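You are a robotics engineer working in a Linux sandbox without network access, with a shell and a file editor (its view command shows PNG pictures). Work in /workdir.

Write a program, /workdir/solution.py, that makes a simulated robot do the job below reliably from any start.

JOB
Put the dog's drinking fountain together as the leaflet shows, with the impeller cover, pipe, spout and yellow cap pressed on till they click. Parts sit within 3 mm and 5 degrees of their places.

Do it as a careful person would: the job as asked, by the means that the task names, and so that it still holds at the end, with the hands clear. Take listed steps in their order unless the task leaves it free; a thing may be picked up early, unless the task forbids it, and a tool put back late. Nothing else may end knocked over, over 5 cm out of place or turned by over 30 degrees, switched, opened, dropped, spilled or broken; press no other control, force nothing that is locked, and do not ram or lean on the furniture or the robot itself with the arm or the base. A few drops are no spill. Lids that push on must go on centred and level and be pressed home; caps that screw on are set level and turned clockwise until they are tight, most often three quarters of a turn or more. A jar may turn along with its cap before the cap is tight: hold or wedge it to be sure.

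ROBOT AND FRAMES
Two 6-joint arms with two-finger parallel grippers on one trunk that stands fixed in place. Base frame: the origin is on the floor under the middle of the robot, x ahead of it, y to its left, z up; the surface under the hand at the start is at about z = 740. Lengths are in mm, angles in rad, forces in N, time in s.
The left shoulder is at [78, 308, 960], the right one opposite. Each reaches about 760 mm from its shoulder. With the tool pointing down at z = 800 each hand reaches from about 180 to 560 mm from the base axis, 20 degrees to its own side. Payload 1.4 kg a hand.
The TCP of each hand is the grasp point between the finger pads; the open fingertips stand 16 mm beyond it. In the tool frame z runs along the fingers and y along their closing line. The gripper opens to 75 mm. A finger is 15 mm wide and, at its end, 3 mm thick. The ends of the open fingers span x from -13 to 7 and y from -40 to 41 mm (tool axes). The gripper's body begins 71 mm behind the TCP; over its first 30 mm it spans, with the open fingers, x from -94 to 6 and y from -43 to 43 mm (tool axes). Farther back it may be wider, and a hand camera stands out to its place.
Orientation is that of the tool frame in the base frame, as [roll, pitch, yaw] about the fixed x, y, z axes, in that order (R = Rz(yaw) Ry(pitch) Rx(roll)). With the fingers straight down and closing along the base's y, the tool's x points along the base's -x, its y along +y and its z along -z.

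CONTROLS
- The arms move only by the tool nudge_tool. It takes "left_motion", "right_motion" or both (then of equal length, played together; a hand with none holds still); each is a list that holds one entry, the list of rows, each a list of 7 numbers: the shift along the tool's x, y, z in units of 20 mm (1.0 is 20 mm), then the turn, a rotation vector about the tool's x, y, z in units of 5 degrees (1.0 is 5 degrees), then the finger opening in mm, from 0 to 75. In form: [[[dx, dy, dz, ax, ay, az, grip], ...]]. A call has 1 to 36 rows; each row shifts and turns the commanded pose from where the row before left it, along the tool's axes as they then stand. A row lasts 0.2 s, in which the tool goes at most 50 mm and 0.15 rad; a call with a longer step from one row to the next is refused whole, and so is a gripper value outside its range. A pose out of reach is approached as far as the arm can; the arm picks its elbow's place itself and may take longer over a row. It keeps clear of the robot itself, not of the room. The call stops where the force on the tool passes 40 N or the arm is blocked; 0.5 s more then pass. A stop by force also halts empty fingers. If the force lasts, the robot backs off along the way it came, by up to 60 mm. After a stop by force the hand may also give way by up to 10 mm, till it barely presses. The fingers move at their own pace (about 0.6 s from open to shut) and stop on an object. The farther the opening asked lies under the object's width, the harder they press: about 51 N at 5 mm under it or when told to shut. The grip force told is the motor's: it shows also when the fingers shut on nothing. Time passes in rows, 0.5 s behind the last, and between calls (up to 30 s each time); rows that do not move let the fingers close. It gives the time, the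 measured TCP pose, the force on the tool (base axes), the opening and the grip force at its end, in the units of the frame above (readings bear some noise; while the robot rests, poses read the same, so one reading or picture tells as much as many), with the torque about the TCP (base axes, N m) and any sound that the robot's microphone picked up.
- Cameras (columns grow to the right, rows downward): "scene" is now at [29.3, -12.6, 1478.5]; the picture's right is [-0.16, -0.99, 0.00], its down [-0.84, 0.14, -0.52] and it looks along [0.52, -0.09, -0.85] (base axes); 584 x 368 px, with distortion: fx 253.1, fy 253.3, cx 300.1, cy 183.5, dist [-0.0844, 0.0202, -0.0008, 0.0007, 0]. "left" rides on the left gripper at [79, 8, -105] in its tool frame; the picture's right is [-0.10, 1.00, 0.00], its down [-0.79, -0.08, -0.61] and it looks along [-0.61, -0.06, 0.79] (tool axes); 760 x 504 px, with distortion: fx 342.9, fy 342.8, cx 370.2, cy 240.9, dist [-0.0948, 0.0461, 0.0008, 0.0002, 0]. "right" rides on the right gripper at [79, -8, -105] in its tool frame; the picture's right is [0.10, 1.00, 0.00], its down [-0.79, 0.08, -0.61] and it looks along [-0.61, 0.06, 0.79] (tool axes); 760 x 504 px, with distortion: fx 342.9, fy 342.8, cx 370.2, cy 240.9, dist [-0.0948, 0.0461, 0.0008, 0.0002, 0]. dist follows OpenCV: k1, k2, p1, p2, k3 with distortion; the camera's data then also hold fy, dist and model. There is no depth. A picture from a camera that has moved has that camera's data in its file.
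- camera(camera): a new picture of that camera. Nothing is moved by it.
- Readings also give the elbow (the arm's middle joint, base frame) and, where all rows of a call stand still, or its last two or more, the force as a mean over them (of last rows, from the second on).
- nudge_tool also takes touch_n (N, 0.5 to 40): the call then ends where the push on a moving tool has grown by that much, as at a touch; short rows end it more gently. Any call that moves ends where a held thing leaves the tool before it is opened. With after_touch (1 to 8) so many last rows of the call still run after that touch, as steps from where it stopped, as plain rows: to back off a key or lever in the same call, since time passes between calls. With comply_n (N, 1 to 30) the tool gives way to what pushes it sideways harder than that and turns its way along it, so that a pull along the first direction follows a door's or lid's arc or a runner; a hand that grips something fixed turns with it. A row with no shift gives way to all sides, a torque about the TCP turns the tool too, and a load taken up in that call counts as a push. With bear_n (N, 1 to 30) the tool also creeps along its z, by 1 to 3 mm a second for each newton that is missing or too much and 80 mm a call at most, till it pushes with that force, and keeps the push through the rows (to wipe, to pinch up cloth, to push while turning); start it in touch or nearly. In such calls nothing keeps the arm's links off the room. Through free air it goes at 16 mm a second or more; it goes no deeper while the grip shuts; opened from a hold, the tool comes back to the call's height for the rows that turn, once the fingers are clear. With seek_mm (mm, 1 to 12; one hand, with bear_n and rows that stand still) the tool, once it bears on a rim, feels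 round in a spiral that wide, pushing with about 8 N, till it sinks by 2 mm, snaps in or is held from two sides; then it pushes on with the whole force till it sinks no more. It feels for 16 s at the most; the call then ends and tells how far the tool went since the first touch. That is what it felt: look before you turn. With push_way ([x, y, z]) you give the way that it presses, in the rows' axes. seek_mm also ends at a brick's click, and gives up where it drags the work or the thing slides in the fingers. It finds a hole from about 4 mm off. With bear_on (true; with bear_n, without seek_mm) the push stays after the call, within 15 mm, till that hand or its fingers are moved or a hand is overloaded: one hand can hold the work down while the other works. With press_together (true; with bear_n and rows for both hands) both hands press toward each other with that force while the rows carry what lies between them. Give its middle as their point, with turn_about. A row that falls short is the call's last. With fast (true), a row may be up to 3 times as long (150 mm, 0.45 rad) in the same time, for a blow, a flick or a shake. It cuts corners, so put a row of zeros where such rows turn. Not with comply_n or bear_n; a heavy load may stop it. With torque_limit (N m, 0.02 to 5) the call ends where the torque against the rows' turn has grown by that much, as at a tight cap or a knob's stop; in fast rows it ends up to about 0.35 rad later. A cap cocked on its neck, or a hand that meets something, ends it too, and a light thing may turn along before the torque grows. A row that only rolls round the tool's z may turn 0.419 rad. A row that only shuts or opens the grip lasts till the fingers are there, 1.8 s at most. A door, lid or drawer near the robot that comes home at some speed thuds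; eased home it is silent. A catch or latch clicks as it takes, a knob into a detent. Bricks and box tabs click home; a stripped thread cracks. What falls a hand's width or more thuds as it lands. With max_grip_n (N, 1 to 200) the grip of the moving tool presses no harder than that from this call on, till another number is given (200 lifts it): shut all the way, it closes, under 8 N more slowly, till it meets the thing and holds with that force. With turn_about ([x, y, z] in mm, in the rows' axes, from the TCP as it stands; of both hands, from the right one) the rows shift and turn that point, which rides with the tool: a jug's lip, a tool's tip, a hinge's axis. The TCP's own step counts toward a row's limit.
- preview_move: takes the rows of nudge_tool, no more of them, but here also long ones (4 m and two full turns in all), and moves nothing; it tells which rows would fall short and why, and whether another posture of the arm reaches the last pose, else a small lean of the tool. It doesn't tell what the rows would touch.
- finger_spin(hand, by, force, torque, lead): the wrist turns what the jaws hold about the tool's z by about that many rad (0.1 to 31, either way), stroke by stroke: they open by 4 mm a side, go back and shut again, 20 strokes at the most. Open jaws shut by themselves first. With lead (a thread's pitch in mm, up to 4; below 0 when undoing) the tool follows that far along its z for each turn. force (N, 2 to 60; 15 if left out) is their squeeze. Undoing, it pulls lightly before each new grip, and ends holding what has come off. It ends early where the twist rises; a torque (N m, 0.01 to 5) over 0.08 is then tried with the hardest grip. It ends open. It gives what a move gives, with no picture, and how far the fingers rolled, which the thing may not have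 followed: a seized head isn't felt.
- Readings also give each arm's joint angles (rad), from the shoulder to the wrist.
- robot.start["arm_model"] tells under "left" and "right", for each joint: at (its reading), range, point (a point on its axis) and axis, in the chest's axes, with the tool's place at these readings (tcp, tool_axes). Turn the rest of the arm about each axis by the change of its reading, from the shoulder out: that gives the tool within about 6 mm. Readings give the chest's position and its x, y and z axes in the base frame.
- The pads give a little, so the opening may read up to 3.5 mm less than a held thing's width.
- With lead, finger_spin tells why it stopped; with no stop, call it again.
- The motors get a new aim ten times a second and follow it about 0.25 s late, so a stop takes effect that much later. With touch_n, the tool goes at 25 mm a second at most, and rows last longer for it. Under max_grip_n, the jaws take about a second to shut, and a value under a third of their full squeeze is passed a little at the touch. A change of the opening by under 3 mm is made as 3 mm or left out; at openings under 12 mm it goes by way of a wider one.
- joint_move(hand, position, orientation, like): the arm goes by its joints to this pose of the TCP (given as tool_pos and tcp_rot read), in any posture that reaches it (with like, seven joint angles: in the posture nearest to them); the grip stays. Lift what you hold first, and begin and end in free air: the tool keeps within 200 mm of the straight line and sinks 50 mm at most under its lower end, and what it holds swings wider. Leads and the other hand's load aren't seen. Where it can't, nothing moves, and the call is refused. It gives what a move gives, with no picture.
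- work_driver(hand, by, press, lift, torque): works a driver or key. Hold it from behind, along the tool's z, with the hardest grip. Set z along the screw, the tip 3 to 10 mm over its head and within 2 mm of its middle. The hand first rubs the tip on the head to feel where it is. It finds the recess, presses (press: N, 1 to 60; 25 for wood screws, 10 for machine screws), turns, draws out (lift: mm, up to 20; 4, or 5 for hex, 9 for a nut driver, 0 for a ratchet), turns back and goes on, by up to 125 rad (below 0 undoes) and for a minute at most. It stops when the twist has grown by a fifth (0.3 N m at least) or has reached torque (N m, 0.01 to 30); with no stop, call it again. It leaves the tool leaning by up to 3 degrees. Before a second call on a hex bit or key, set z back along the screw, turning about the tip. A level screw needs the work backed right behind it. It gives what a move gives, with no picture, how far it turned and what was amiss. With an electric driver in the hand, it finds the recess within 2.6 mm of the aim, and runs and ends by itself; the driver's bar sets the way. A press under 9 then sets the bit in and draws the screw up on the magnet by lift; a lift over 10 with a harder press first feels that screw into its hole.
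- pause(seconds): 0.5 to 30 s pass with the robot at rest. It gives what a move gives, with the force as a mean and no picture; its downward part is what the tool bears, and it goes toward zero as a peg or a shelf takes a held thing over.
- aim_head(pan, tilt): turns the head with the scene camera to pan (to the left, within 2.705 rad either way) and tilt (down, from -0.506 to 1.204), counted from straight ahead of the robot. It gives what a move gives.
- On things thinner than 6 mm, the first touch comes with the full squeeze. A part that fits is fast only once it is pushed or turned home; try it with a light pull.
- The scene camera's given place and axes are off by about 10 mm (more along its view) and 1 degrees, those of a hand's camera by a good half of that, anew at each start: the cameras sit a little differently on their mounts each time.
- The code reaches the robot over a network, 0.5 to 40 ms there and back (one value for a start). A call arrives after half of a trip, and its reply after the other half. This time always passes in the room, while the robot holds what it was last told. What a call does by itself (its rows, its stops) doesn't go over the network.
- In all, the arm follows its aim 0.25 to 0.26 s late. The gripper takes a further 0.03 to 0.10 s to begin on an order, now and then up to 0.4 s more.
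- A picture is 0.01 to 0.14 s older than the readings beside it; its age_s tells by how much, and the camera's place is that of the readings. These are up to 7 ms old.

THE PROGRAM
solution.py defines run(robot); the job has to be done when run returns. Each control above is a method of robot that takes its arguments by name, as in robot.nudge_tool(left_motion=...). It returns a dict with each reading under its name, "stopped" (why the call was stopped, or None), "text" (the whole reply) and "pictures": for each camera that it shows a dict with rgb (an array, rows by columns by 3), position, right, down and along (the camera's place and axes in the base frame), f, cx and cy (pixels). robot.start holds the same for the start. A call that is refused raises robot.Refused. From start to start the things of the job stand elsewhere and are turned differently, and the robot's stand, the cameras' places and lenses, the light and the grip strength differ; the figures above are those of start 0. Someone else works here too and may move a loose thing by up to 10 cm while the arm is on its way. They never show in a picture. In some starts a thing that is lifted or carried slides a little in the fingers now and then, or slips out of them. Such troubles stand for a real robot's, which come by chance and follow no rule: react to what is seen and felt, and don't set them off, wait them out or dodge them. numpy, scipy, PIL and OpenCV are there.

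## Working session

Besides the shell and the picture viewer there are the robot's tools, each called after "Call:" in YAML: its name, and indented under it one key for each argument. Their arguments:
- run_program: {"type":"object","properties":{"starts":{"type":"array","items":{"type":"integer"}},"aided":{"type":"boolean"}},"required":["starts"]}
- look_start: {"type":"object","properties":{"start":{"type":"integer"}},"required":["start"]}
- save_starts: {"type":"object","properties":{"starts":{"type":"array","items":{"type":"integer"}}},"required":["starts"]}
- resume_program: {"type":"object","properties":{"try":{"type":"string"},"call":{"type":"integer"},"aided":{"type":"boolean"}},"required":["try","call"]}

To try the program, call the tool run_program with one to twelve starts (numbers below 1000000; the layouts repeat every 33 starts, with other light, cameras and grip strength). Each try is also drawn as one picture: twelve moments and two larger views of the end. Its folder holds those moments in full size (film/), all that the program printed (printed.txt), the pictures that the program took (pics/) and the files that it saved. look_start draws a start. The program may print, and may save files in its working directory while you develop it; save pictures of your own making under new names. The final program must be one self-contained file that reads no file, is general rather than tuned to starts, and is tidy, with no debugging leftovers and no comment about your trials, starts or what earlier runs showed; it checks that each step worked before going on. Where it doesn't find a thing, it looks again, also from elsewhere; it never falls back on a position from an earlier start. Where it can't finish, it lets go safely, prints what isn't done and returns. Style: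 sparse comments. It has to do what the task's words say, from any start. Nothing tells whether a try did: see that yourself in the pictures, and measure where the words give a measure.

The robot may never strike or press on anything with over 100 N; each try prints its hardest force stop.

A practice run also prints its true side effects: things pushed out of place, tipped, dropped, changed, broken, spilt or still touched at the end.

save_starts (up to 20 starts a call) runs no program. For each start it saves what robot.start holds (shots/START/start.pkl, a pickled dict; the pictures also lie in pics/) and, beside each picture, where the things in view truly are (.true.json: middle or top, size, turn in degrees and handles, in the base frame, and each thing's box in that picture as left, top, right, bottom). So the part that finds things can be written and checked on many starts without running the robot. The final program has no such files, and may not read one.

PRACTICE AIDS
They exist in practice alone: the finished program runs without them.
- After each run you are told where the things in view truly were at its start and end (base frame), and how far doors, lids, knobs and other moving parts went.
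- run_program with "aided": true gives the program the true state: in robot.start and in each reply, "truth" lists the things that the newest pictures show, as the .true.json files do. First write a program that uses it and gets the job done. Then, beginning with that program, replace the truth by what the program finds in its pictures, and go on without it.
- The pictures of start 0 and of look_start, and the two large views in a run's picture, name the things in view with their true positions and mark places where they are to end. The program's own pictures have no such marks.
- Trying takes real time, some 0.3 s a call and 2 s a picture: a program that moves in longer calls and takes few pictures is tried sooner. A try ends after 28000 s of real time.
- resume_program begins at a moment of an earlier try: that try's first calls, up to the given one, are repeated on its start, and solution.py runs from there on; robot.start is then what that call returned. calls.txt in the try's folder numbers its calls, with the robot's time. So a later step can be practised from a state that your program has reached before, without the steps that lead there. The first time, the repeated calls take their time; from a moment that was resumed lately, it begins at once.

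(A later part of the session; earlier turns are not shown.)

```bash
cd /workdir && cat src/g_plan.py; sed -n 1,276p src/b_shapes.py | tail -120
```

```text
# ---------------------------------------------------------------- planning

class Step:
    """How a part goes on: onto which host, how high on it, over what stroke, and how hard it is held and pushed.

    top is the radius and height at which fingertips can press on it; short is how far above its seat it is let go;
    a part that threads slides down the pipe."""

    def __init__(self, host, height, stroke, force, push, top, clicks=False, short=0., threads=False):
        self.host, self.height, self.stroke, self.force, self.push = host, height, stroke, force, push
        self.top, self.clicks, self.short, self.threads = top, clicks, short, threads
        self.tight = push > 7


STEPS = {
    MOTOR: Step(BASIN, 8., 9, 40, 17, (15.5, 23.7)),
    IMPELLER: Step(MOTOR, 10., 18, 20, 12, (3, 28)),
    COVER: Step(MOTOR, 24.3, 7, 50, 17, (9.5, 19), clicks=True),
    RING: Step(COVER, -.5, 19, 8, 7, (21, 24), short=12.),
    PIPE: Step(COVER, 19., 12, 50, 17, (5.8, 77), clicks=True),
    PLATE: Step(BASIN, 66., 62, 50, 7, (19, 3.8), threads=True),
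    FILTER: Step(PLATE, 3.8, 6, 25, 12, (16, 18)),
    DISH: Step(BASIN, 86., 42, 50, 7, (22, 8.2), threads=True),
    SPOUT: Step(PIPE, 64.7, 12, 50, 17, (9, 19.8), clicks=True),
    CAP: Step(SPOUT, 20., 8, 50, 17, (3, 16), clicks=True),
}


class Move:
    """One pick and one set-down: the hand, its pose on the part, and the spot unless it is the part's seat."""

    def __init__(self, cost=np.inf, hand=None, grasp=None, spot=None):
        self.cost, self.hand, self.grasp, self.spot = cost, hand, grasp, spot

    def __lt__(self, other):
        return self.cost < other.cost


class Planner:
    SPINS = np.array([turn(2, a) for a in np.arange(24) * np.pi / 12])
    LEANS = np.array([0, 7, 14, 21, 28, 35, 42, 49, -10, -20, -30]) * DEG
    ODD_LEANS = np.outer([42, 49, 56, 63, 75, 90, 105, 120, 135, 143, 151], [1, -1]).ravel() * DEG
    RELAY = 1.2

    def __init__(self, scene):
        self.scene = scene

    @staticmethod
    def opening(shape, gap):
        return min(2 * (shape.grip[0] + gap), 75)

    @staticmethod
    def grasp(shape, lean, depth=None):
        """The tool's pose on a part, leaning by so much from its axis, with the pads on its band."""
        _, low, high = shape.grip
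        R = turn(1, -lean)[:3, :3] @ DOWN
        depth = depth or min((high - low) / 2, 8)
        tips = [R[2] @ [x, 0, depth] for x in (-6, 7)]
        z = low - min(tips) if abs(lean) < 65 * DEG else min((low + high) / 2, shape.height - 3.5 - max(tips))
        return frame(R, UP * z + R @ [0, 0, depth - TIP])

    def clearance(self, T, width, skip=None):
        """By how much the hand keeps its least margins at T, and by how much it misses comfortable ones."""
        points = hand_points(round(width))
        X = app(T, points)
        gap = np.minimum(X[:, 2] - TABLE, 25)
        if self.scene.leaflet is not None:
            gap = np.minimum(gap, LEAFLET.distance(app(inv(self.scene.leaflet), X)) - 9)
        for body in self.scene.bodies():
            near = norm(X - body.centre) < body.shape.reach + 15
            near &= X[:, 2] < body.centre[2] + min(body.shape.reach, 60) + 15
            if body is not skip and near.any():
                gap[near] = np.minimum(gap[near], body.shape.distance(app(inv(body.T), X[near])))
        far = norm(points - [0, 0, TIP]).clip(0, 130)
        return (gap - 1.2 - .03 * far).min(), (1 + .1 * far - gap).max().clip(0)

    def best(self, hand, T, grasp, width, rise, skip=None):
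        """The cheapest turn of a grasp about the axis of a part at T: cost and grasp."""
        tool = self.scene.tools[hand]
        held = skip is not None and skip.parent is tool
        grasps = turn(2, np.arctan2(T[2, 1], T[2, 0])) @ self.SPINS @ grasp
        poses = T @ grasps
        q, room = tool.joints(poses)
        room = np.minimum(room, tool.joints(shift(0, 0, rise) @ poses)[1] + .02)
        costs = 8 * (.16 - room).clip(0) + 1.2 * abs(q[:, 4] - np.pi / 2) + .2 * abs(q[:, 5]) ** 2 + abs(poses[:, 2, 1])
        costs[(room < .04 - .025 * held) | (poses[:, 2, 2] > -.5)] = np.inf
        found = np.inf, None
        for k in np.argsort(costs):
            if costs[k] >= found[0]:
                break
            clear, tight = self.clearance(poses[k], width, skip)
            cost = costs[k] + .12 * tight + 2 * max(-clear, 0)
            if cost < found[0] and clear > -1.5 - 2 * held:
                found = cost, grasps[k]
        return found

    def host(self, part):
        return next(body for body in self.scene.bodies() if body.shape is STEPS[part.shape].host)

    def seat(self, part):
        """Where the part belongs."""
        host, x = self.host(part), 0.
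        if part.shape is FILTER:
            taken = [other.local[0, 3] for other in self.scene.parts if other.parent is host and other is not part]
            x = -np.sign(taken[0]) * SEAT_OFFSET if taken else SEAT_OFFSET
        return aligned(host.T @ shift(x, 0, STEPS[part.shape].height))

    def setting(self, hand, part, spot, grasp):
        """Cost and grasp for setting a part down on a spot, or on its seat."""
        step = STEPS[part.shape]
        T, rise = (shift(0, 0, step.short) @ self.seat(part), step.stroke + 14) if spot is None else (spot, 25)
        cost, turned = self.best(hand, T, grasp, self.opening(part.shape, 4), rise, part)
        return cost + 1.5 * (spot is None and step.clicks) * (np.pi - tilt(grasp)), turned

    def leg(self, part, grasps, goals, known):
        """The best move from where the part is to one of the goals (cost, spot); known keeps each grasp's best goal."""
        best = Move()
        for k, (cost, hand, grasp) in enumerate(grasps):
            cost += .4 * part.tried[hand, round(grasp[2, 2], 2)]
            if cost < best.cost and goals:
                taking, turned = self.best(hand, part.T, grasp, self.opening(part.shape, 6), 35)
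                if cost + taking < best.cost:
                    if k not in known:
                        known[k] = min(Move(extra + self.setting(hand, part, spot, grasp)[0], spot=spot)
                                       for extra, spot in goals)
                    best = min(best, Move(cost + taking + known[k].cost, hand, turned, known[k].spot))
        return best

    def first_leg(self, part, grasps, goals, stops):
        """The first move toward a goal: straight there, or by a stop (how it will rest, and goals that lead there)."""
        known, here, between_goals = {}, part.local, []
        direct = self.leg(part, grasps, goals, known)
        if direct.cost < self.RELAY + .4:
            return direct
        for part.local, ways in stops:
            rest = self.RELAY + self.leg(part, grasps, goals, known).cost
            between_goals += [(rest + extra, spot) for extra, spot in ways if rest < direct.cost]
        part.local = here
        return min(direct, self.leg(part, grasps, between_goals, {}))

    def spots(self, part, reach):
        """Free level places, best first, for arms that each want it within some reach."""
        scene, radius = self.scene, part.shape.radius
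        xy = scene.GRID[::3, ::3][scene.firm[::3, ::3]]
        ring = part.shape.drum()[:16, :2] / radius
        floor, inner = scene.floor(xy), scene.floor(xy[:, None] + ring * (min(radius, 30) + 10))
        level = (inner == floor[:, None]).all(1) & (scene.floor(xy[:, None] + ring * (radius + 8)).max(1) == floor)
        room = np.min([norm(xy - other.centre[:2]) - other.shape.radius - radius for other in scene.bodies()
                       if other is not part and other.shape is not BOARD], 0)
        cost = (60 - room).clip(0) * .6 + .01 * norm(xy - scene.basin.T[:2, 3])
        for hand, (near, far) in reach.items():
            distance = norm(xy - scene.tools[hand].chain.base)
            cost += (distance - far).clip(0) + (near - distance).clip(0)
        cost[~level | (room < 14)] = np.inf
        while np.isfinite(cost).any():
            yield xy[cost.argmin()]
            cost[norm(xy - xy[cost.argmin()]) < 45] = np.inf

    def plan(self, part):
        """The next move for a loose part: to its seat, to where the other arm reaches, or more upright."""
        if tilt(part.T) > 40 * DEG:
            return self.righting(part)
        shape = part.shape
        grasps = [(max(lean, -1.5 * lean), hand, self.grasp(shape, lean)) for hand in HANDS for lean in self.LEANS]
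        spots = [shape.resting(xy, self.scene.floor(xy))
                 for xy in islice(self.spots(part, {hand: (250, 440) for hand in HANDS}), 5)]
        return self.first_leg(part, grasps, [(0, None)], [(spot, [(0, spot)]) for spot in spots])

    def tamping(self, part):
        """The hand, and its pose on an upright part, that presses on it best with the fingertips."""
        (radius, height), moves = STEPS[part.shape].top, []
        for lean in self.LEANS:
            R = turn(1, -lean)[:3, :3] @ DOWN
            touch = frame(R, UP * height - R @ [.5 - np.clip(60 * R[2, 0], -6.5, 6.5), 0, TIP])
            for hand in HANDS:
                cost, turned = self.best(hand, aligned(part.T), touch, 2 * radius, 20, part)
                moves.append(Move(cost + 3 * abs(lean), hand, turned))
        return min(moves)

    def nearest(self, part):
        return min(HANDS, key=lambda hand: norm(part.T[:2, 3] - self.scene.tools[hand].chain.base))

    def refuge(self, hand, part):
        """A spot on which the hand can set its load down, upright or else as it hangs."""
        for R in (np.eye(3), part.T[:3, :3]):
            for xy in islice(self.spots(part, {hand: (280, 420)}), 8):
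                spot = part.shape.resting(xy, self.scene.floor(xy), R)
                if self.setting(hand, part, spot, inv(part.local))[1] is not None:
                    return spot
        raise Trouble('there is no room to set it down')

    def righting(self, part):
        """A move that sets a fallen part upright, or lays it so that the next can; let go askew, it tips further."""
        shape, hand, profile = part.shape, self.nearest(part), part.shape.lathes[0].a
        grasps = [(cost, hand, self.grasp(shape, lean, depth))
                  for cost, depth in ((0, 4.5), (1, 1.5)) for lean in self.ODD_LEANS]
        places, yaws = list(islice(self.spots(part, {hand: (330, 410)}), 3)), np.arange(12) * np.pi / 6
        slack = .5 * np.arctan2(profile[profile[:, 1] < 1, 0].max(), shape.height / 2)

        def spot(xy, yaw, angle):
            return shape.resting(xy, self.scene.floor(xy), (turn(2, yaw) @ turn(1, angle))[:3, :3])
        goals = [(f, spot(xy, yaw, f * slack)) for xy in places for f in (0, .5, 1) for yaw in yaws[:12 if f else 1]]
        stops = [(spot(xy, yaw, shape.lying), [(f, spot(xy, yaw, shape.lying + f * 20 * DEG)) for f in (0, .5, 1)])
                 for xy in places[:2] for yaw in yaws]
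        return self.first_leg(part, grasps, goals, stops)

    def viewpoint(self, hand, xy, height, lean, heading=0.):
        away = xy - self.scene.tools[hand].chain.base
        return pointing([*xy, TABLE + height], .6 * np.arctan2(away[1], away[0]) + heading, lean * DEG)

    def vantage(self, hand, X):
        """A pose from which the hand's camera has a near view of a point, clear of the fingers."""
        tool, mount = self.scene.tools[hand], self.scene.cameras[hand].local

        def flaw(T):
            T = tool.truly(self.route(hand, T)[-1])
            x, y, z = app(inv(T @ mount), X)
            return np.hypot(x, y + .25 * z) / max(z, 1) + z / 600 + 3 * max(.15 - tool.joints(T)[1], 0)
        stands = [(X[:2] + back * unit(tool.chain.base - X[:2]), lean)
                  for back, lean in ((50, 5), (130, 20), (15, -5), (-20, -15), (-70, -30))]
        return min((self.viewpoint(hand, xy, 150, lean, heading) for xy, lean in stands for heading in (0, .6, -.6)),
                   key=flaw)

    def raised(self, hand, T, z):
        """Joint angles that put the hand about over T at height z, drawn in or out as far as need be."""
        tool = self.scene.tools[hand]
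        inward = unit(np.r_[tool.chain.base - T[:2, 3], 0])
        q, room = tool.joints(np.array([shift(*(inward * d + UP * (z - T[2, 3]))) @ T
                                        for d in sorted(range(-63, 140, 7), key=abs)]))
        free = np.flatnonzero(room > .02)
        q = q[free[0] if len(free) else room.argmax()]
        return q.clip(tool.chain.limits[:, 0] + .02, tool.chain.limits[:, 1] - .02)

    def route(self, hand, T, load=None):
        """Joint angles that lead over everything on the table, to above T."""
        tool, bodies = self.scene.tools[hand], self.scene.bodies()
        top = max([TABLE + 92] + [app(body.T, body.shape.drum())[:, 2].max() for body in bodies
                                  if body.shape is not BOARD and body is not load])
        points = np.vstack([hand_points(75), *([app(load.local, load.shape.drum())] if load else [])])
        z = top + 28 - min((points @ pose[2, :3]).min() for pose in (tool.T, T))
        first, last = self.raised(hand, tool.T, max(z, tool.T[2, 3])), self.raised(hand, T, max(z, T[2, 3]))
        path = list(np.linspace(first, last, 2 + int(abs(last - first)[1:3].max() / .3)))
        for i, q in enumerate(path[1:-1], 1):
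            pose = tool.truly(q)
            path[i] = self.raised(hand, pose, max(pose[2, 3], top + 28 - (points @ pose[2, :3]).min()))
        return path
    middle, likely = UP * height / 2, .3

    def features(self, eye, step):
        grid = range(-105, 106, 35)
        rows = [[x, y, self.height, 1, 0, 0, CHANNEL['wood']] for x in grid for y in grid]
        for out, along in ((0, 1), (1, 0)):
            for side in (1, -1):
                for at in np.arange(18 - self.half[along], self.half[along] - 18, 2 * step):
                    row = np.array([0, 0, self.height * (side * eye[out] < self.half[out] + 10), 0, 0, 0, -1.])
                    row[[out, along, 3 + along]] = side * self.half[out], at, 1
                    rows.append(row)
        return np.array(rows)

    def distance(self, X):
        d = abs(X - self.middle) - [*self.half, self.height / 2]
        return norm(np.maximum(d, 0)) + np.minimum(d.max(1), 0)


class Leaflet:
    """The sheet that leans back behind the parts: its outline, its dark band and its round picture."""
    rise, across = np.array([np.sin(.45), 0, np.cos(.45)]), np.array([0., 1., 0.])
    middle = 146 * rise

    def features(self, eye, step):
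        rows = [(u, v, 1, 0, -1) for v in (3, 294) for u in range(-200, 201, 12)]
        rows += [(u, v, 0, 1, -1) for u in (-210, 210) for v in range(8, 290, 10)]
        rows += [(u, v, 1, 0, -1) for v in (183, 246) for u in range(-195, 115, 16)]
        for a in np.arange(0, 6.2, .3):
            for r, channel in ((35, -1), (22, CHANNEL['grey'])):
                rows.append((r * np.cos(a) - 120, r * np.sin(a) + 46, -np.sin(a), np.cos(a), channel))
        rows, plane = np.array(rows), np.array([self.across, self.rise])
        return np.c_[rows[:, :2] @ plane, rows[:, 2:4] @ plane, rows[:, 4]]

    def distance(self, X):
        return np.max([X @ np.cross(self.rise, self.across), abs(X[:, 1]) - 210, X[:, 2] - 265], 0)


BOARD, LEAFLET = Board(), Leaflet()
SEAT_OFFSET = 52.
SEAT = [(21.5, 3.8, PLAIN), (24.4, 3.8, ROUND), (24.4, 9.6, SHARP), (22.7, 9.6, ROUND), (21.5, 7.8, SHARP)]
BASIN = Shape('basin', [Lathe([
    (0, 0, PLAIN), (86, 0, PLAIN), (87.6, 3, ROUND), (90.1, 6, ROUND, 'sky'), (94, 30, ROUND), (95.8, 79, ROUND),
    (95.8, 90, ROUND), (94.5, 92, SHARP), (91.4, 92, SHARP), (89.9, 66, SHARP), (82.9, 66, SHARP), (80, 12, PLAIN),
    (76, 8, PLAIN), (25.5, 8, ROUND), (25.5, 17, SHARP), (23.5, 17, ROUND), (21.7, 14.8, SHARP), (21.7, 8, PLAIN),
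    (0, 8, PLAIN)])])
MOTOR = Shape('motor', [Lathe([
    (0, 0, PLAIN, 'black'), (19.8, 0, ROUND), (20.5, .5, SHARP), (20.5, 23.7, SHARP), (12.5, 23.7, ROUND),
    (12.5, 26, ROUND), (11.5, 28, SHARP), (8.9, 28, SHARP), (7.9, 26.5, PLAIN), (7.9, 10, PLAIN), (0, 10, PLAIN)])],
    (20.8, 12, 23), .36)
IMPELLER = Shape('impeller', [Lathe([
    (0, 0, PLAIN, 'black'), (6.5, 0, ROUND), (7.2, .6, SHARP), (7.2, 18.1, ROUND, 'white'), (11.1, 18.1, SHARP),
    (11.1, 20, ROUND), (8, 20, PLAIN), (8, 28, PLAIN), (0, 29, PLAIN)])], (11, 16, 28), .4, lying=78 * DEG)
COVER = Shape('impeller cover', [Lathe([
    (13, 0, SHARP, 'grey'), (16.2, 0, ROUND), (16.9, .5, SHARP), (16.9, 17.4, ROUND), (15.6, 19, SHARP),
    (5.3, 19, SHARP), (5.3, 29.8, ROUND), (4.4, 31, ROUND, None), (3.2, 31, SHARP), (3.2, 17, PLAIN),
    (13, 17, PLAIN)])], (16.9, 5, 17), .4)
RING = Shape('foam ring', [Lathe([
    (17.7, 1, SHARP, 'blue'), (19, 0, PLAIN), (27.1, 0, ROUND), (27.9, .9, SHARP), (27.9, 22.9, SHARP),
    (27, 24, ROUND), (17.7, 24, SHARP, None)])], (27.9, 6, 23), .52, soft=True)
PIPE = Shape('pipe', [Lathe([
    (6, 0, SHARP, 'white'), (8.3, 0, ROUND), (8.9, .3, SHARP), (8.9, 75, ROUND), (7.7, 77, ROUND, None),
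    (6.3, 77, SHARP)])], (8.9, 40, 70))
PLATE = Shape('filter plate', [Lathe([
    (9.6, 2.3, SHARP, 'white'), (12, 0, PLAIN), (88, 0, PLAIN), (89, 3.2, ROUND), (89, 3.8, SHARP), (15, 3.8, SHARP),
    (15, 22.8, ROUND), (14, 24, SHARP, None), (9.6, 24, SHARP)]), Lathe(SEAT, SEAT_OFFSET), Lathe(SEAT, -SEAT_OFFSET)],
    (15, 9, 23))
FILTER = Shape('carbon filter', [Lathe([
    (0, 0, PLAIN, 'green'), (20, 0, ROUND), (20.9, 1, SHARP), (20.9, 16.7, SHARP), (19.5, 18, ROUND),
    (17.4, 18, SHARP, 'black'), (0, 18, PLAIN)])], (20.9, 7.5, 17), .45)
DISH = Shape('dish', [Lathe([
    (9.8, 6.9, SHARP, 'steel'), (12, 0, PLAIN), (90, 0, PLAIN), (97.1, 5.9, ROUND), (97.1, 11.9, SHARP),
    (93, 11.9, PLAIN), (90, 8.2, PLAIN), (17.9, 8.2, SHARP), (17.9, 24.6, SHARP), (17.1, 26, ROUND, None),
    (9.8, 26, SHARP)])], (17.9, 11.5, 25), .38)
SPOUT = Shape('spout', [Lathe([
    (0, 0, PLAIN, 'teal'), (24.6, 0, ROUND), (25.8, .7, SHARP), (25.8, 10.3, ROUND), (23.7, 14.8, ROUND),
    (21.8, 16, ROUND), (14.6, 19.5, ROUND), (4.8, 19.9, SHARP), (4.8, 26.5, ROUND), (3.9, 28, ROUND, None),
    (2.9, 28, SHARP), (2.9, 19, PLAIN), (0, 19, PLAIN)])], (25.8, 2.5, 11), .48)
CAP = Shape('yellow cap', [Lathe([
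    (0, 10, PLAIN), (5, 10, PLAIN), (5, 0, SHARP, 'yellow'), (9.9, 0, ROUND), (10.9, .7, SHARP), (10.9, 11.8, ROUND),
    (9, 16, SHARP), (0, 16, PLAIN)])], (10.9, 3, 13))
DECKS = {PLATE: 69.8, DISH: 94.2}

TIP = 16.5
FINGER = [(TIP, -6, 2.5), (0, -23, 5.2), (-13, -38, 7.6), (-37, -62, 17.5), (-50, -88, 23), (-68, -88, 28)]
HAND = [(-94, 8, 46, -65, -101), (-80, -8, 36, -101, -240), (8, 66, 15, -100, -128), (64, 95, 22, -89, -122)]


def hand_blocks(width):
    """The fingers, body, wrist and camera as convex blocks of eight corners, in the tool frame."""
    blocks = [[(x, side * (width / 2 + y), z) for z, far, thick in pair for x in (7, far) for y in (0, thick)]
              for side in (1, -1) for pair in zip(FINGER, FINGER[1:])]
    blocks += [[(x, y, z) for z in (z0, z1) for x in (x0, x1) for y in (-half, half)] for x0, x1, half, z0, z1 in HAND]
    return np.array(blocks, float).reshape(-1, 2, 2, 2, 3)


@lru_cache(None)
def hand_points(width):
    points = []
    for block in hand_blocks(width):
        f = [np.linspace(0, 1, int(norm(np.diff(block, axis=i)).max() / 13) + 2) for i in range(3)]
        grid = np.einsum('ai,bj,ck,ijkx->abcx', *(np.c_[1 - t, t] for t in f), block)
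        grid[1:-1, 1:-1, 1:-1] = np.nan
        points.append(grid[~np.isnan(grid[..., 0])])
    return np.vstack(points)


class Fingers:
    """The edges of the open fingers, by which a hand's camera is placed on its mount."""
    LINES = [[(7, 2.3, 14), (7, 5.2, 0), (7, 7.6, -13), (7, 12.6, -24.6), (7, 18.6, -40), (7, 23.8, -52)],
             [(-2, 0, 14.6), (-15.5, .1, 2.2), (-25.3, .65, -8.6), (-35.1, 1.3, -19), (-45, 1.9, -30)],
             [(7, .3, TIP), (7, 1.8, TIP)]]
    middle, reach = np.zeros(3), 60.

    def __init__(self, width):
        lines = [np.add(line, [0, width / 2, 0]) * [1, side, 1] for line in self.LINES for side in (1, -1)]
        self.rows = np.array([[*(a + f * (b - a)), *unit(b - a), -1] for line in lines for a, b in zip(line, line[1:])
                              for f in np.linspace(.1, .9, 5)])

    def features(self, eye, step):
        return self.rows
```

```bash
cd /workdir && cat dev/seg.sh; cat dev/sm.py | head -60; ls runs | tail -30; cat dev/z_debug.py
```

```text
#!/bin/bash
# seg.sh run from# to# [width]
grep -v '^  File\|^    ' /workdir/runs/$1/log.txt | sed 's/  */ /g;s/\[ /[/g;s/ \]/]/g' | awk -v a=$2 -v b=$3 '{if(match($0,/#[0-9]+/)){n=substr($0,RSTART+1,RLENGTH-1)+0}} n>=a&&n<=b' | sed 's/ | .*//' | cut -c1-${4:-170}
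# sm.py 016 : one summary per start
import sys,glob,re
for pre in sys.argv[1:]:
  for d in sorted(glob.glob(f'/workdir/runs/{pre}*')):
    o=[];f=0;lean=''
    for l in open(d+'/log.txt'):
        w=l.split()
        if not w:continue
        if l.startswith('=='):o.append('| '+w[-3][-4:]);f=0;lean=''
        elif w[0]=='plan' and w[1]!='None':lean=w[1][0]+w[5]
        elif w[0]=='took':o.append(lean)
        elif w[0]=='push':f=int(re.search(r'-(\d+)\.\]',l).group(1))
        elif w[0]=='OK':
            t=l.split('TRUE')[1].split();bad=len(t)==3 and(int(t[0][1:])>2 or abs(int(t[1][1:]))>1 or int(t[2][1:])>2)
            o.append('%dN s%s'%(f,re.search(r' s0\.(\d\d)',l).group(1))+(' BAD '+' '.join(t)+' '+w[1] if bad else ''))
        elif w[0]=='TROUBLE':o.append('!'+' '.join(w[1:-1])[-34:])
        elif w[0] in('TAMP','park','BASIN'):o.append(w[0]+w[1]*(w[0]!='BASIN'))
        elif w[0]=='tour':o.append('tour')
        elif w[0]=='REFUSED' or 'Error' in l:o.append(l.strip()[:90])
        elif w[0]=='end':o.append('END cpu'+w[2]+w[3])
    s=' '.join(o);print(d.split('/')[-1],s if len(s)<900 else s[:750]+' ... '+s[-100:])
030_start213
030_start216
030_start219
030_start222
030_start225
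031_start113
031_start175
031_start205
031_start212
031_start222
031_start226
031_start227
031_start228
031_start229
031_start230
031_start231
031_start232
032_start222
033_start233
033_start234
033_start235
033_start236
033_start237
033_start238
033_start239
033_start240
033_start241
033_start242
033_start243
033_start244


# ================================================================ DEV ONLY
import pickle as _pk, time as _tm, traceback as _tb, sys as _sys, os as _os
cv2.setNumThreads(1)
np.set_printoptions(suppress=True, precision=1, linewidth=220)
_LOG = []; _OUT = [None]; _JOB = [None]
_N = {'fountain basin': BASIN, 'pump motor': MOTOR, 'pump impeller': IMPELLER, 'impeller cover': COVER, 'foam ring': RING, 'riser pipe': PIPE, 'filter plate': PLATE, 'carbon filter': FILTER, 'drinking dish': DISH, 'dome spout': SPOUT, 'spout cap': CAP}
def _say(*a):
    print(*a, file=_OUT[0], flush=True)
class _Rec:
    def __init__(s, robot):
        s.robot = robot; s.start = robot.start; s.Refused = robot.Refused; s.n = 0; s.truth = None
        _LOG.append(('start', {}, s.strip(robot.start)))
    def strip(s, r):
        r = dict(r); r['pictures'] = {k: {a: b for a, b in v.items() if a != 'rgb'} for k, v in (r.get('pictures') or {}).items()}; return r
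    def __getattr__(s, name):
        def f(**kw):
            s.n += 1
            try: r = getattr(s.robot, name)(**kw)
            except s.Refused as e: _say('  REFUSED', e); raise
            j = _JOB[0]; e = s.strip(r)
            if j: e['_aim'] = {h: a.aim.copy() for h, a in j.arms.items()}; e['_sag'] = {h: a.sag.copy() for h, a in j.arms.items()}
            _LOG.append((name, kw, e)); s.truth = r.get('truth')
            odd = {k: v for k, v in r.items() if k in ('stopped', 'heard') and v or 'out of reach' in k}
            if odd: _say('  #%d' % s.n, odd)
            return r
        return f
def _wrap(cls, name, after=None, before=None):
    f = getattr(cls, name)
    def g(self, *a, **k):
        if before: before(self, *a)
        r = f(self, *a, **k)
        if after: after(self, r, *a)
        return r
    setattr(cls, name, g)
def _now(): return '#%d t%.0f' % (_JOB[0].link.robot.n, _JOB[0].link.reading['time_s'])
def _true(body):
    th = _JOB[0].link.robot.truth
    th = th.get('things', []) if isinstance(th, dict) else th or []
    c = [t for t in th if _N.get(t['name']) is body.shape]
    return min(c, key=lambda t: norm(body.centre - t['centre'])) if c else None
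def _desc(b):
    if b.local is None: return b.shape.name + ' none'
    t = _true(b)
    return '%s %s t%.1f s%.2f%s' % (b.shape.name.split()[-1], b.centre, tilt(b.T) / DEG, b.seen, ' MISS%d' % b.missed if b.missed else '') + (' true%s t%d' % (t['centre'] - b.centre, t['tilt']) if t else '')
_CUR = [None]; _ABS = []; _FIT = {}
_Z = {MOTOR: 22, IMPELLER: 32.5, COVER: 48, RING: 44, PIPE: 90, PLATE: 78, FILTER: 79, DISH: 99, SPOUT: 130, CAP: 144}
def _trueoff(p):
    a, b = _true(p), _true(_JOB[0].scene.basin)
    return a and b and 'r%.0f z%.0f t%d' % (abs(norm(np.subtract(a['centre'], b['centre'])[:2]) - 52 * (p.shape is FILTER)), a['centre'][2] - 740 - _Z[p.shape], a['tilt'])
_wrap(Body, 'absorb', lambda s, r, fit, *a: _FIT.__setitem__(s, '%.0f/%.0f' % (100 * fit.support, 100 * fit.colour)))
_wrap(Body, 'absorb', lambda s, r, fit, *a: _ABS.append('%s%.0f%s' % (s.shape.name.split()[-1][:3], 100 * fit.score, '!%d' % r if r > 16 else '')))
def _looked(s, v):
    _LOG[-1][2]['_state'] = dict(hand=s.hand, cam=v.T, tool=s.tool.T, width=v.width, white=s.scene.white[s.hand], bodies=[(b.shape.name, b.T, b.size, 'held' if b is s.load else 'seated' if b.parent else 'loose', b.missed) for b in s.scene.bodies()])
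    p = _CUR[0]; o = _desc(p) if p is not None else ''
    if p is not None and p.local is not None and p.parent is not None and norm(p.centre[:2] - s.scene.basin.T[:2, 3]) < 70:
        h = s.planner.host(p); o += ' seat%s' % between(s.planner.seat(p), p.T)[:3]
        a, b = _true(p), _true(h)
        if a and b: o += ' relerr%s' % (np.array(a['centre']) - b['centre'] - p.centre + h.centre)
    _say('  look', _now(), 'w%.1f' % s.arm.width, o, '|', ' '.join(_ABS), *['-' + b.shape.name.split()[-1][:3] for b in s.scene.bodies() if b.missed]); _ABS.clear()
_wrap(Hands, 'look', _looked, lambda s: _ABS.clear())
_wrap(Job, 'assemble', None, lambda s, p: (_CUR.__setitem__(0, p), _say('==', p.shape.name, _now())))
_wrap(Hands, 'survey', lambda s, r: _say('survey', _now(), 'cpu %.0f' % _tm.process_time(), '; '.join(_desc(b) for b in [s.scene.basin] + s.scene.parts), [t.x[:6] / DEG for t in s.scene.tools.values()]))
_wrap(Planner, 'plan', lambda s, m, p: _say(' plan', m.hand, 'cost %.1f' % m.cost, m.hand and 'lean %.0f' % np.degrees(np.arccos(-m.grasp[2, 2])), 'seat' if m.spot is None else m.spot[:3, 3]))
_wrap(Scene, 'find', lambda s, r, p, *a: _CUR[0] is not None and _say(' find', _desc(p)))
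_wrap(Scene, 'recapture', lambda s, r, p, *a: _say(' recapture', _desc(p)))
_wrap(Scene, 'settle', lambda s, r, p, *a: _say(' settle', _desc(p)))
def _state(s):
    T = s.tool.truly(s.arm.q); p = s.load
    return '%s F%s' % (_now(), s.arm.read('ft_force')) + (' w%.1f off%s tilt%.1f' % (s.arm.width, between(s.planner.seat(p), T @ p.local)[:3], tilt(T @ p.local) / DEG) if p is not None and norm(p.centre[:2] - s.scene.basin.T[:2, 3]) < 70 else '')
_wrap(Hands, 'slide', lambda s, r, T, step=0, free=True: free or _say('  slid', _state(s), 'miss', between(T, s.tool.T)[:3]))
_wrap(Arm, 'push', lambda s, r, q, f: _say('  push', f, _state(_JOB[0])))
_wrap(Arm, 'relax', lambda s, r: _say('  relax', _state(_JOB[0])))
_wrap(Trouble, '__init__', lambda s, r, *a: _say(' TROUBLE', *a, _JOB[0] and _now()))
_wrap(Arm, 'learn_stops', lambda s, r, q, m: abs(m).max() > .045 and _say(' STOPS', _now(), 100 * m, 100 * s.chain.limits[3]))
_wrap(Hands, 'tour', None, lambda s: _say(' tour', _now()))
_wrap(Job, 'tamp', None, lambda s, p: _say(' TAMP', _now()))
_wrap(Job, 'park', None, lambda s, *a: _say(' park', _now(), *[x[:3, 3] for x in a if x is not None]))
_wrap(Job, 'take', lambda s, r, p: _say(' took', _now(), 'w%.1f' % s.arm.width))
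_wrap(Job, 'release', None, lambda s, p: _say(' release', _now()))
_wrap(Body, 'tie', None, lambda p, *a: _say(' OK', _now(), _desc(p), between(_JOB[0].planner.seat(p), p.T)[:3], _FIT.get(p), 'TRUE', _trueoff(p)))
_wrap(Scene, 'follow_basin', lambda s, r, v: _say(' BASIN', _desc(s.basin)))
_init = Job.__init__
def _init2(s, robot): _init(s, robot); _JOB[0] = s
Job.__init__ = _init2
_run = run
def run(robot):
    _OUT[0] = open(_os.environ.get('DEVLOG', 'log.txt'), 'w')
    try: _run(_Rec(robot))
    except Exception as e:
        _say(_tb.format_exc()); print('ERR', repr(e)[:100], _CUR[0] and _CUR[0].shape.name)
    finally:
        if 'DEVLOG' not in _os.environ: _pk.dump(_LOG, open('calls.pkl', 'wb'))
        _say('end cpu %.0f' % _tm.process_time(), _JOB[0] and _now())
```

```bash
cd /workdir && python3 dev/sm.py 033; bash dev/seg.sh 033_start239 0 130 200
```

```text
033_start233 tour | otor l14 17N s52 | ller l14 12N s54 | over l14 17N s73 | ring r0 0N s88 | pipe l14 17N s77 | late l21 TAMP#212 12N s72 | lter l7 12N s77 | lter l28 12N s71 | dish r7 TAMP#319 12N s57 | pout r7 17N s69 | cap r0 17N s64 END cpu74#387
033_start234 tour | otor r14 17N s37 | ller l28 12N s73 | over l21 12N s68 | ring r7 0N s80 | pipe l28 17N s75 | late l28 0N s80 | lter l35 7N s68 | lter l21 12N s77 | dish r28 ! pose is now the measured one #287 r35 0N s64 | pout r14 17N s74 | cap r14 17N s65 END cpu76#380
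033_start235 tour | otor l14 17N s32 | ller l14 12N s71 | over l7 12N s61 | ring r21 7N s84 | pipe l14 0N s76 | late l21 7N s76 | lter l21 12N s71 | lter l7 12N s69 | dish r28 ! pose is now the measured one #274 r35 !it is out of reach #312 7N s56 | pout r28 17N s77 | cap r28 TAMP#370 17N s77 END cpu77#388
033_start236 tour | otor r14 17N s47 | ller r21 12N s64 | over l35 TAMP#103 17N s64 | ring r7 0N s89 | pipe l35 7N s72 | late l42 7N s74 | lter l0 park#224 !it has moved #238 r14 12N s77 | lter r7 12N s77 | dish r14 0N s60 | pout r0 17N s80 | cap r0 17N s73 END cpu71#386
033_start237 tour | otor r14 12N s43 | ller l35 !d pose is now the measured one #76 7N s62 | over l28 12N s64 | ring r28 0N s84 | pipe l35 7N s71 | late l35 0N s74 | lter l28 12N s71 | lter l28 12N s64 | dish r28 0N s67 | pout r14 ! pose is now the measured one #368 0N s74 | cap r14 TAMP#402 17N s72 END cpu78#417
033_start238 tour | otor r14 !d pose is now the measured one #34 l14 12N s43 | ller l105 park#81 l56 park#100 r7 12N s65 | over !it has moved #141 r0 17N s66 | ring r28 0N s81 | pipe !there is no way to take it #211 l21 7N s84 | late l21 0N s74 | lter l28 12N s77 | lter l7 12N s73 | dish !the arm was held up #364 r7 0N s62 | pout r28 17N s82 | cap r0 7N s65 END cpu95#459
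033_start239 tour | otor r14 !it has moved #54 !it has moved #62 !it has moved #70 !it has moved #78 !it has moved #86 l28 17N s49 | ller r14 12N s60 | over l28 TAMP#191 17N s51 | ring r0 0N s73 | pipe l35 17N s72 | late l35 0N s75 | lter l21 12N s78 | lter r42 12N s52 | dish r14 0N s46 | pout r0 17N s68 | cap r143 park#448 r75 park#467 r0 17N s57 BAD r1 z2 t0 #505 END cpu129#506
033_start240 tour tour | otor r14 17N s43 | ller l49 park#77 r14 park#96 r7 12N s67 | over l21 TAMP#170 17N s64 | ring !it has moved #191 r7 0N s83 | pipe l28 7N s65 | late l28 0N s71 | lter r21 12N s71 | lter l14 12N s73 | dish r28 0N s69 | pout r0 17N s71 | cap r0 TAMP#439 22N s80 END cpu109#455
033_start241 tour | otor r14 17N s37 | ller r21 12N s63 | over r28 17N s54 | ring r14 7N s86 | pipe r42 ! pose is now the measured one #160 ! pose is now the measured one #184 park#222 r14 BASIN 17N s72 | late l42 7N s74 | lter l35 12N s63 | lter r28 12N s60 | dish r14 0N s65 | pout r14 17N s74 | cap r14 17N s70 END cpu80#476
033_start242 tour | otor r14 17N s35 | ller r21 12N s58 | over r21 17N s55 | ring !it is out of reach #114 !it is out of reach #125 r20 park#140 r7 0N s79 | pipe r28 17N s76 | late l35 7N s74 | lter r14 12N s68 | lter r35 TAMP#293 12N s67 | dish r0 0N s54 | pout r14 17N s67 | cap r0 17N s65 END cpu76#405
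033_start243 tour | otor l14 17N s37 | ller l21 12N s71 | over l49 TAMP#101 17N s58 | ring r7 0N s78 | pipe l21 7N s74 | late l21 0N s81 | lter l28 12N s74 | lter l7 12N s71 | dish r14 0N s57 | pout r14 17N s76 | cap r14 17N s69 END cpu74#354
033_start244 tour | otor r14 17N s46 | ller r14 12N s62 | over l35 12N s67 | ring r7 0N s87 | pipe l35 7N s75 | late l42 0N s69 | lter r28 12N s71 | lter l21 TAMP#247 12N s66 | dish r14 0N s69 | pout r14 17N s79 | cap r14 17N s73 END cpu70#352
 tour #0 t0
survey #21 t21 cpu 42 basin [437.6 -146.8 786.] t0.0 s0.57 true[0.4 1.8 -0.] t0; motor [307.4 123.9 760.2] t20.5 s0.58 true[1.6 1.1 -0.2] t20; impeller [370.6 97.3 763.7] t0.8 s0.66 true[1.4 0.7 -0.7]
== motor #21 t21
 plan right cost 1.0 lean 14 seat
 look #24 t58 w53.6 motor [307.5 123.8 760.3] t20.3 s0.41 true[1.5 1.2 -0.3] t20
 settle motor [307.5 123.8 760.3] t20.3 s0.41 true[1.5 1.2 -0.3] t20
 plan right cost 1.0 lean 14 seat
 look #26 t60 w53.6 motor [307.5 123.7 760.4] t20.4 s0.44 true[1.5 1.3 -0.4] t20
 look #28 t62 w53.6 motor [309.4 122.6 760.5] t20.9 s0.42 true[-0.4 2.4 -0.5] t20
 look #30 t63 w53.6 motor [307.6 123.4 760.9] t20.8 s0.40 true[1.4 1.6 -0.9] t20
 took #31 t64 w40.6
 look #33 t66 w40.6 motor [305.9 120.6 777.5] t20.5 s0.47 true[1.1 1.4 -1.5] t20
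 look #35 t70 w40.6 motor [437. -145.3 881.8] t0.4 s0.37 true[-0. 1.3 0.2] t1 seat[-0.6 1.6 119.8] relerr[-0.4 -0.5 0.2]
 look #37 t72 w40.6 motor [437.3 -146.9 786.1] t0.1 s0.37 MISS1 true[0.7 0.9 0.9] t1 seat[-0.1 -0.1 24.1] relerr[0.2 -0.9 0.9]
 recapture motor [437.3 -146.9 786.1] t0.1 s0.37 MISS2 true[0.7 0.9 0.9] t1
 look #39 t74 w40.6 motor [437.2 -146.8 778.4] t0.0 s0.37 MISS3 true[0.8 0.8 0.6] t1 seat[-0.2 -0. 16.4] relerr[0.3 -1. 0.6]
 recapture motor [437.2 -146.8 778.4] t0.0 s0.37 MISS4 true[0.8 0.8 0.6] t1
 look #41 t76 w40.6 motor [437.4 -147. 774.1] t0.1 s0.37 MISS5 true[0.6 1. 0.9] t1 seat[-0.1 -0.2 12.1] relerr[0.1 -0.8 0.9]
 recapture motor [437.4 -147. 774.1] t0.1 s0.37 MISS6 true[0.6 1. 0.9] t1
 slid #42 t79 F[-1.7 -0.6 4.9] w40.6 off[0.4 1. 4.] tilt0.3 miss [0.2 1. 5.5]
 push [-0. -0. -7.] #43 t80 F[0.7 0.4 5.8] w40.6 off[0.4 0.4 1.2] tilt0.0
 push [-0. -0. -12.] #44 t81 F[-3.4 -1.7 11.4] w40.6 off[-0.8 0.8 -1.1] tilt0.1
 push [-0. -0. -17.] #45 t82 F[-1.1 -0.5 16.2] w40.6 off[-0.6 0.4 -1.6] tilt0.3
 relax #46 t83 F[-2.5 -0.5 0.9] w40.6 off[1. 0.5 -0.3] tilt0.2
 look #47 t83 w40.6 motor [438.4 -146.3 761.6] t0.2 s0.37 MISS7 true[0.6 1.3 0.4] t0 seat[1.3 0.7 -0.4] relerr[-0.2 -0.6 0.4]
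 recapture motor [438.4 -146.3 761.6] t0.2 s0.37 MISS8 true[0.6 1.3 0.4] t0
 release #47 t83
 look #50 t86 w49.6 motor [438.5 -146.1 761.6] t0.2 s0.37 MISS1 true[0.5 1.1 0.4] t0 seat[1.3 0.7 -0.4] relerr[-0.2 -0.6 0.4]
 recapture motor [438.5 -146.1 761.6] t0.2 s0.37 MISS1 true[0.5 1.1 0.4] t0
 plan right cost 0.8 lean 14 seat
 look #52 t89 w53.6 motor [438.8 -146.2 760.5] t0.7 s0.34 true[0.2 1.2 1.5] t0
 settle motor [438.8 -146.2 760.5] t0.7 s0.34 true[0.2 1.2 1.5] t0
 plan right cost 0.9 lean 14 seat
 look #54 t91 w53.6 motor [438.8 -146.2 760.5] t0.7 s0.34 MISS1 true[0.2 1.2 1.5] t0
 TROUBLE it has moved #54 t91
 look #58 t97 w53.6 motor [438.8 -146.1 760.1] t0.2 s0.44 true[0.2 1.1 1.9] t0
 settle motor [438.8 -146.1 760.1] t0.2 s0.44 true[0.2 1.1 1.9] t0
 plan right cost 1.5 lean 14 seat
 look #60 t100 w53.6 motor [438.8 -146.2 760.2] t0.2 s0.37 true[0.2 1.2 1.8] t0
 settle motor [438.8 -146.2 760.2] t0.2 s0.37 true[0.2 1.2 1.8] t0
 plan right cost 1.4 lean 14 seat
 look #62 t102 w53.6 motor [438.8 -146.2 760.3] t0.2 s0.37 MISS1 true[0.2 1.2 1.7] t0
 TROUBLE it has moved #62 t102
 look #66 t108 w53.6 motor [438.8 -146.2 760.2] t0.3 s0.46 true[0.2 1.2 1.8] t0
 settle motor [438.8 -146.2 760.2] t0.3 s0.46 true[0.2 1.2 1.8] t0
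 plan right cost 2.0 lean 14 seat
 look #68 t111 w53.6 motor [438.8 -146.2 760.3] t0.2 s0.35 true[0.2 1.2 1.7] t0
 settle motor [438.8 -146.2 760.3] t0.2 s0.35 true[0.2 1.2 1.7] t0
 plan right cost 1.8 lean 14 seat
 look #70 t114 w53.6 motor [438.8 -146.2 760.3] t0.2 s0.35 MISS1 true[0.2 1.2 1.7] t0
 TROUBLE it has moved #70 t114
 look #74 t120 w53.6 motor [438.8 -146.2 760.4] t0.5 s0.44 true[0.2 1.2 1.6] t0
 settle motor [438.8 -146.2 760.4] t0.5 s0.44 true[0.2 1.2 1.6] t0
 plan right cost 2.0 lean 28 seat
 look #76 t124 w53.6 motor [438.7 -146.2 760.8] t0.2 s0.30 true[0.3 1.2 1.2] t0
 settle motor [438.7 -146.2 760.8] t0.2 s0.30 true[0.3 1.2 1.2] t0
 plan right cost 2.1 lean 28 seat
 look #78 t126 w53.6 motor [438.7 -146.2 760.8] t0.2 s0.30 MISS1 true[0.3 1.2 1.2] t0
 TROUBLE it has moved #78 t126
 look #82 t133 w53.6 motor [438.6 -146.2 761.] t0.2 s0.40 true[0.4 1.2 1.] t0
 settle motor [438.6 -146.2 761.] t0.2 s0.40 true[0.4 1.2 1.] t0
 plan right cost 2.2 lean 14 seat
 look #84 t135 w53.6 motor [438.6 -146.3 760.9] t0.3 s0.37 true[0.4 1.3 1.1] t0
 settle motor [438.6 -146.3 760.9] t0.3 s0.37 true[0.4 1.3 1.1] t0
 plan right cost 2.1 lean 14 seat
 look #86 t138 w53.6 motor [438.6 -146.3 760.9] t0.3 s0.37 MISS1 true[0.4 1.3 1.1] t0
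 TROUBLE it has moved #86 t138
 look #90 t144 w53.6 motor [438.6 -146.3 760.9] t0.3 s0.41 true[0.4 1.3 1.1] t0
 settle motor [438.6 -146.3 760.9] t0.3 s0.41 true[0.4 1.3 1.1] t0
 plan left cost 2.3 lean 28 seat
 look #93 t153 w53.2 motor [438.5 -146.4 761.7] t0.2 s0.43 true[0.5 1.4 0.3] t0
 settle motor [438.5 -146.4 761.7] t0.2 s0.43 true[0.5 1.4 0.3] t0
 plan left cost 2.0 lean 28 seat
 look #95 t156 w53.2 motor [438.5 -146.4 761.6] t0.2 s0.43 true[0.5 1.4 0.4] t0
 look #97 t157 w53.2 motor [438.4 -146.3 761.7] t0.2 s0.43 true[0.6 1.3 0.3] t0
 look #99 t158 w53.2 motor [438.4 -146.3 761.7] t0.2 s0.43 true[0.6 1.3 0.3] t0
 took #101 t160 w40.3
 look #103 t161 w40.2 motor [434.9 -141.5 763.4] t1.4 s0.43 true[1.1 0.5 -0.4] t1 seat[-0.3 1.5 1.4] relerr[0.1 -0.4 -0.4]
 look #105 t162 w40.2 motor [433.5 -133.8 883.1] t1.4 s0.55 true[1.5 1.8 -1.1] t2 seat[-0.2 7.6 121.1] relerr[1.5 -0.7 -1.1]
 look #107 t164 w40.2 motor [435.6 -140. 792.5] t0.5 s0.50 true[0.4 2. -0.5] t1 seat[1.9 1.4 30.5] relerr[0.2 -0.5 -0.5]
 look #109 t165 w40.2 motor [433.3 -143. 783.7] t0.4 s0.47 true[0.7 2. -0.7] t1 seat[-0.2 -1.7 21.7] relerr[0.4 -0.4 -0.7]
 look #111 t166 w40.2 motor [432.7 -142.4 774.] t0.1 s0.47 true[1.3 1.4 -1.] t1 seat[-0.9 -1. 12.] relerr[0.9 -1. -1.]
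 look #113 t167 w40.2 motor [433.8 -143.6 779.2] t0.4 s0.49 true[1.2 1.6 -1.2] t1 seat[0.3 -2.4 17.2] relerr[0.9 -0.7 -1.2]
 look #115 t168 w40.2 motor [433.6 -140.5 770.3] t0.3 s0.49 true[0.4 0.5 -0.3] t1 seat[-0.5 -0.8 8.3] relerr[0.5 -0.2 -0.3]
 slid #116 t169 F[0.1 0.9 3.3] w40.2 off[-0.5 -0.5 4.6] tilt0.1 miss [-0.4 -0.5 6.1]
 push [-0. -0. -7.] #117 t171 F[-5.1 3.9 5.8] w40.2 off[-1. 0.3 -0.5] tilt0.1
 push [-0. -0. -12.] #118 t172 F[-0.3 -1. 12.] w40.2 off[-1.7 0.4 -1.8] tilt0.3
 push [-0. -0. -17.] #119 t174 F[-1.9 1.5 17.3] w40.2 off[-2.7 0.2 -3.2] tilt0.4
 relax #120 t175 F[-0.4 0.5 -1.5] w40.2 off[-0.7 -1.2 1.2] tilt0.7
 look #121 t175 w40.2 motor [433.4 -140.8 762.6] t0.7 s0.49 true[0.6 0.8 -0.6] t0 seat[0. -0.5 0.6] relerr[0.1 -0.7 -0.6]
 release #121 t175
 look #124 t178 w50.3 motor [433.5 -140.8 762.6] t0.7 s0.49 true[0.5 0.8 -0.6] t0 seat[0. -0.5 0.6] relerr[0.1 -0.7 -0.6]
 OK #124 t178 motor [433.5 -140.8 762.6] t0.7 s0.49 true[0.5 0.8 -0.6] t0 [0. -0.5 0.6] 53/69 TRUE r1 z0 t0
== impeller #124 t178
 plan right cost 0.3 lean 14 seat
 look #127 t187 w33.6 impeller [370.2 97.3 764.3] t1.2 s0.57 true[1.8 0.7 -1.3] t0
 settle impeller [370.2 97.3 764.3] t1.2 s0.57 true[1.8 0.7 -1.3] t0
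 plan right cost 0.4 lean 14 seat
 look #129 t189 w33.6 impeller [370.2 97.1 764.4] t1.1 s0.54 true[1.8 0.9 -1.4] t0
```

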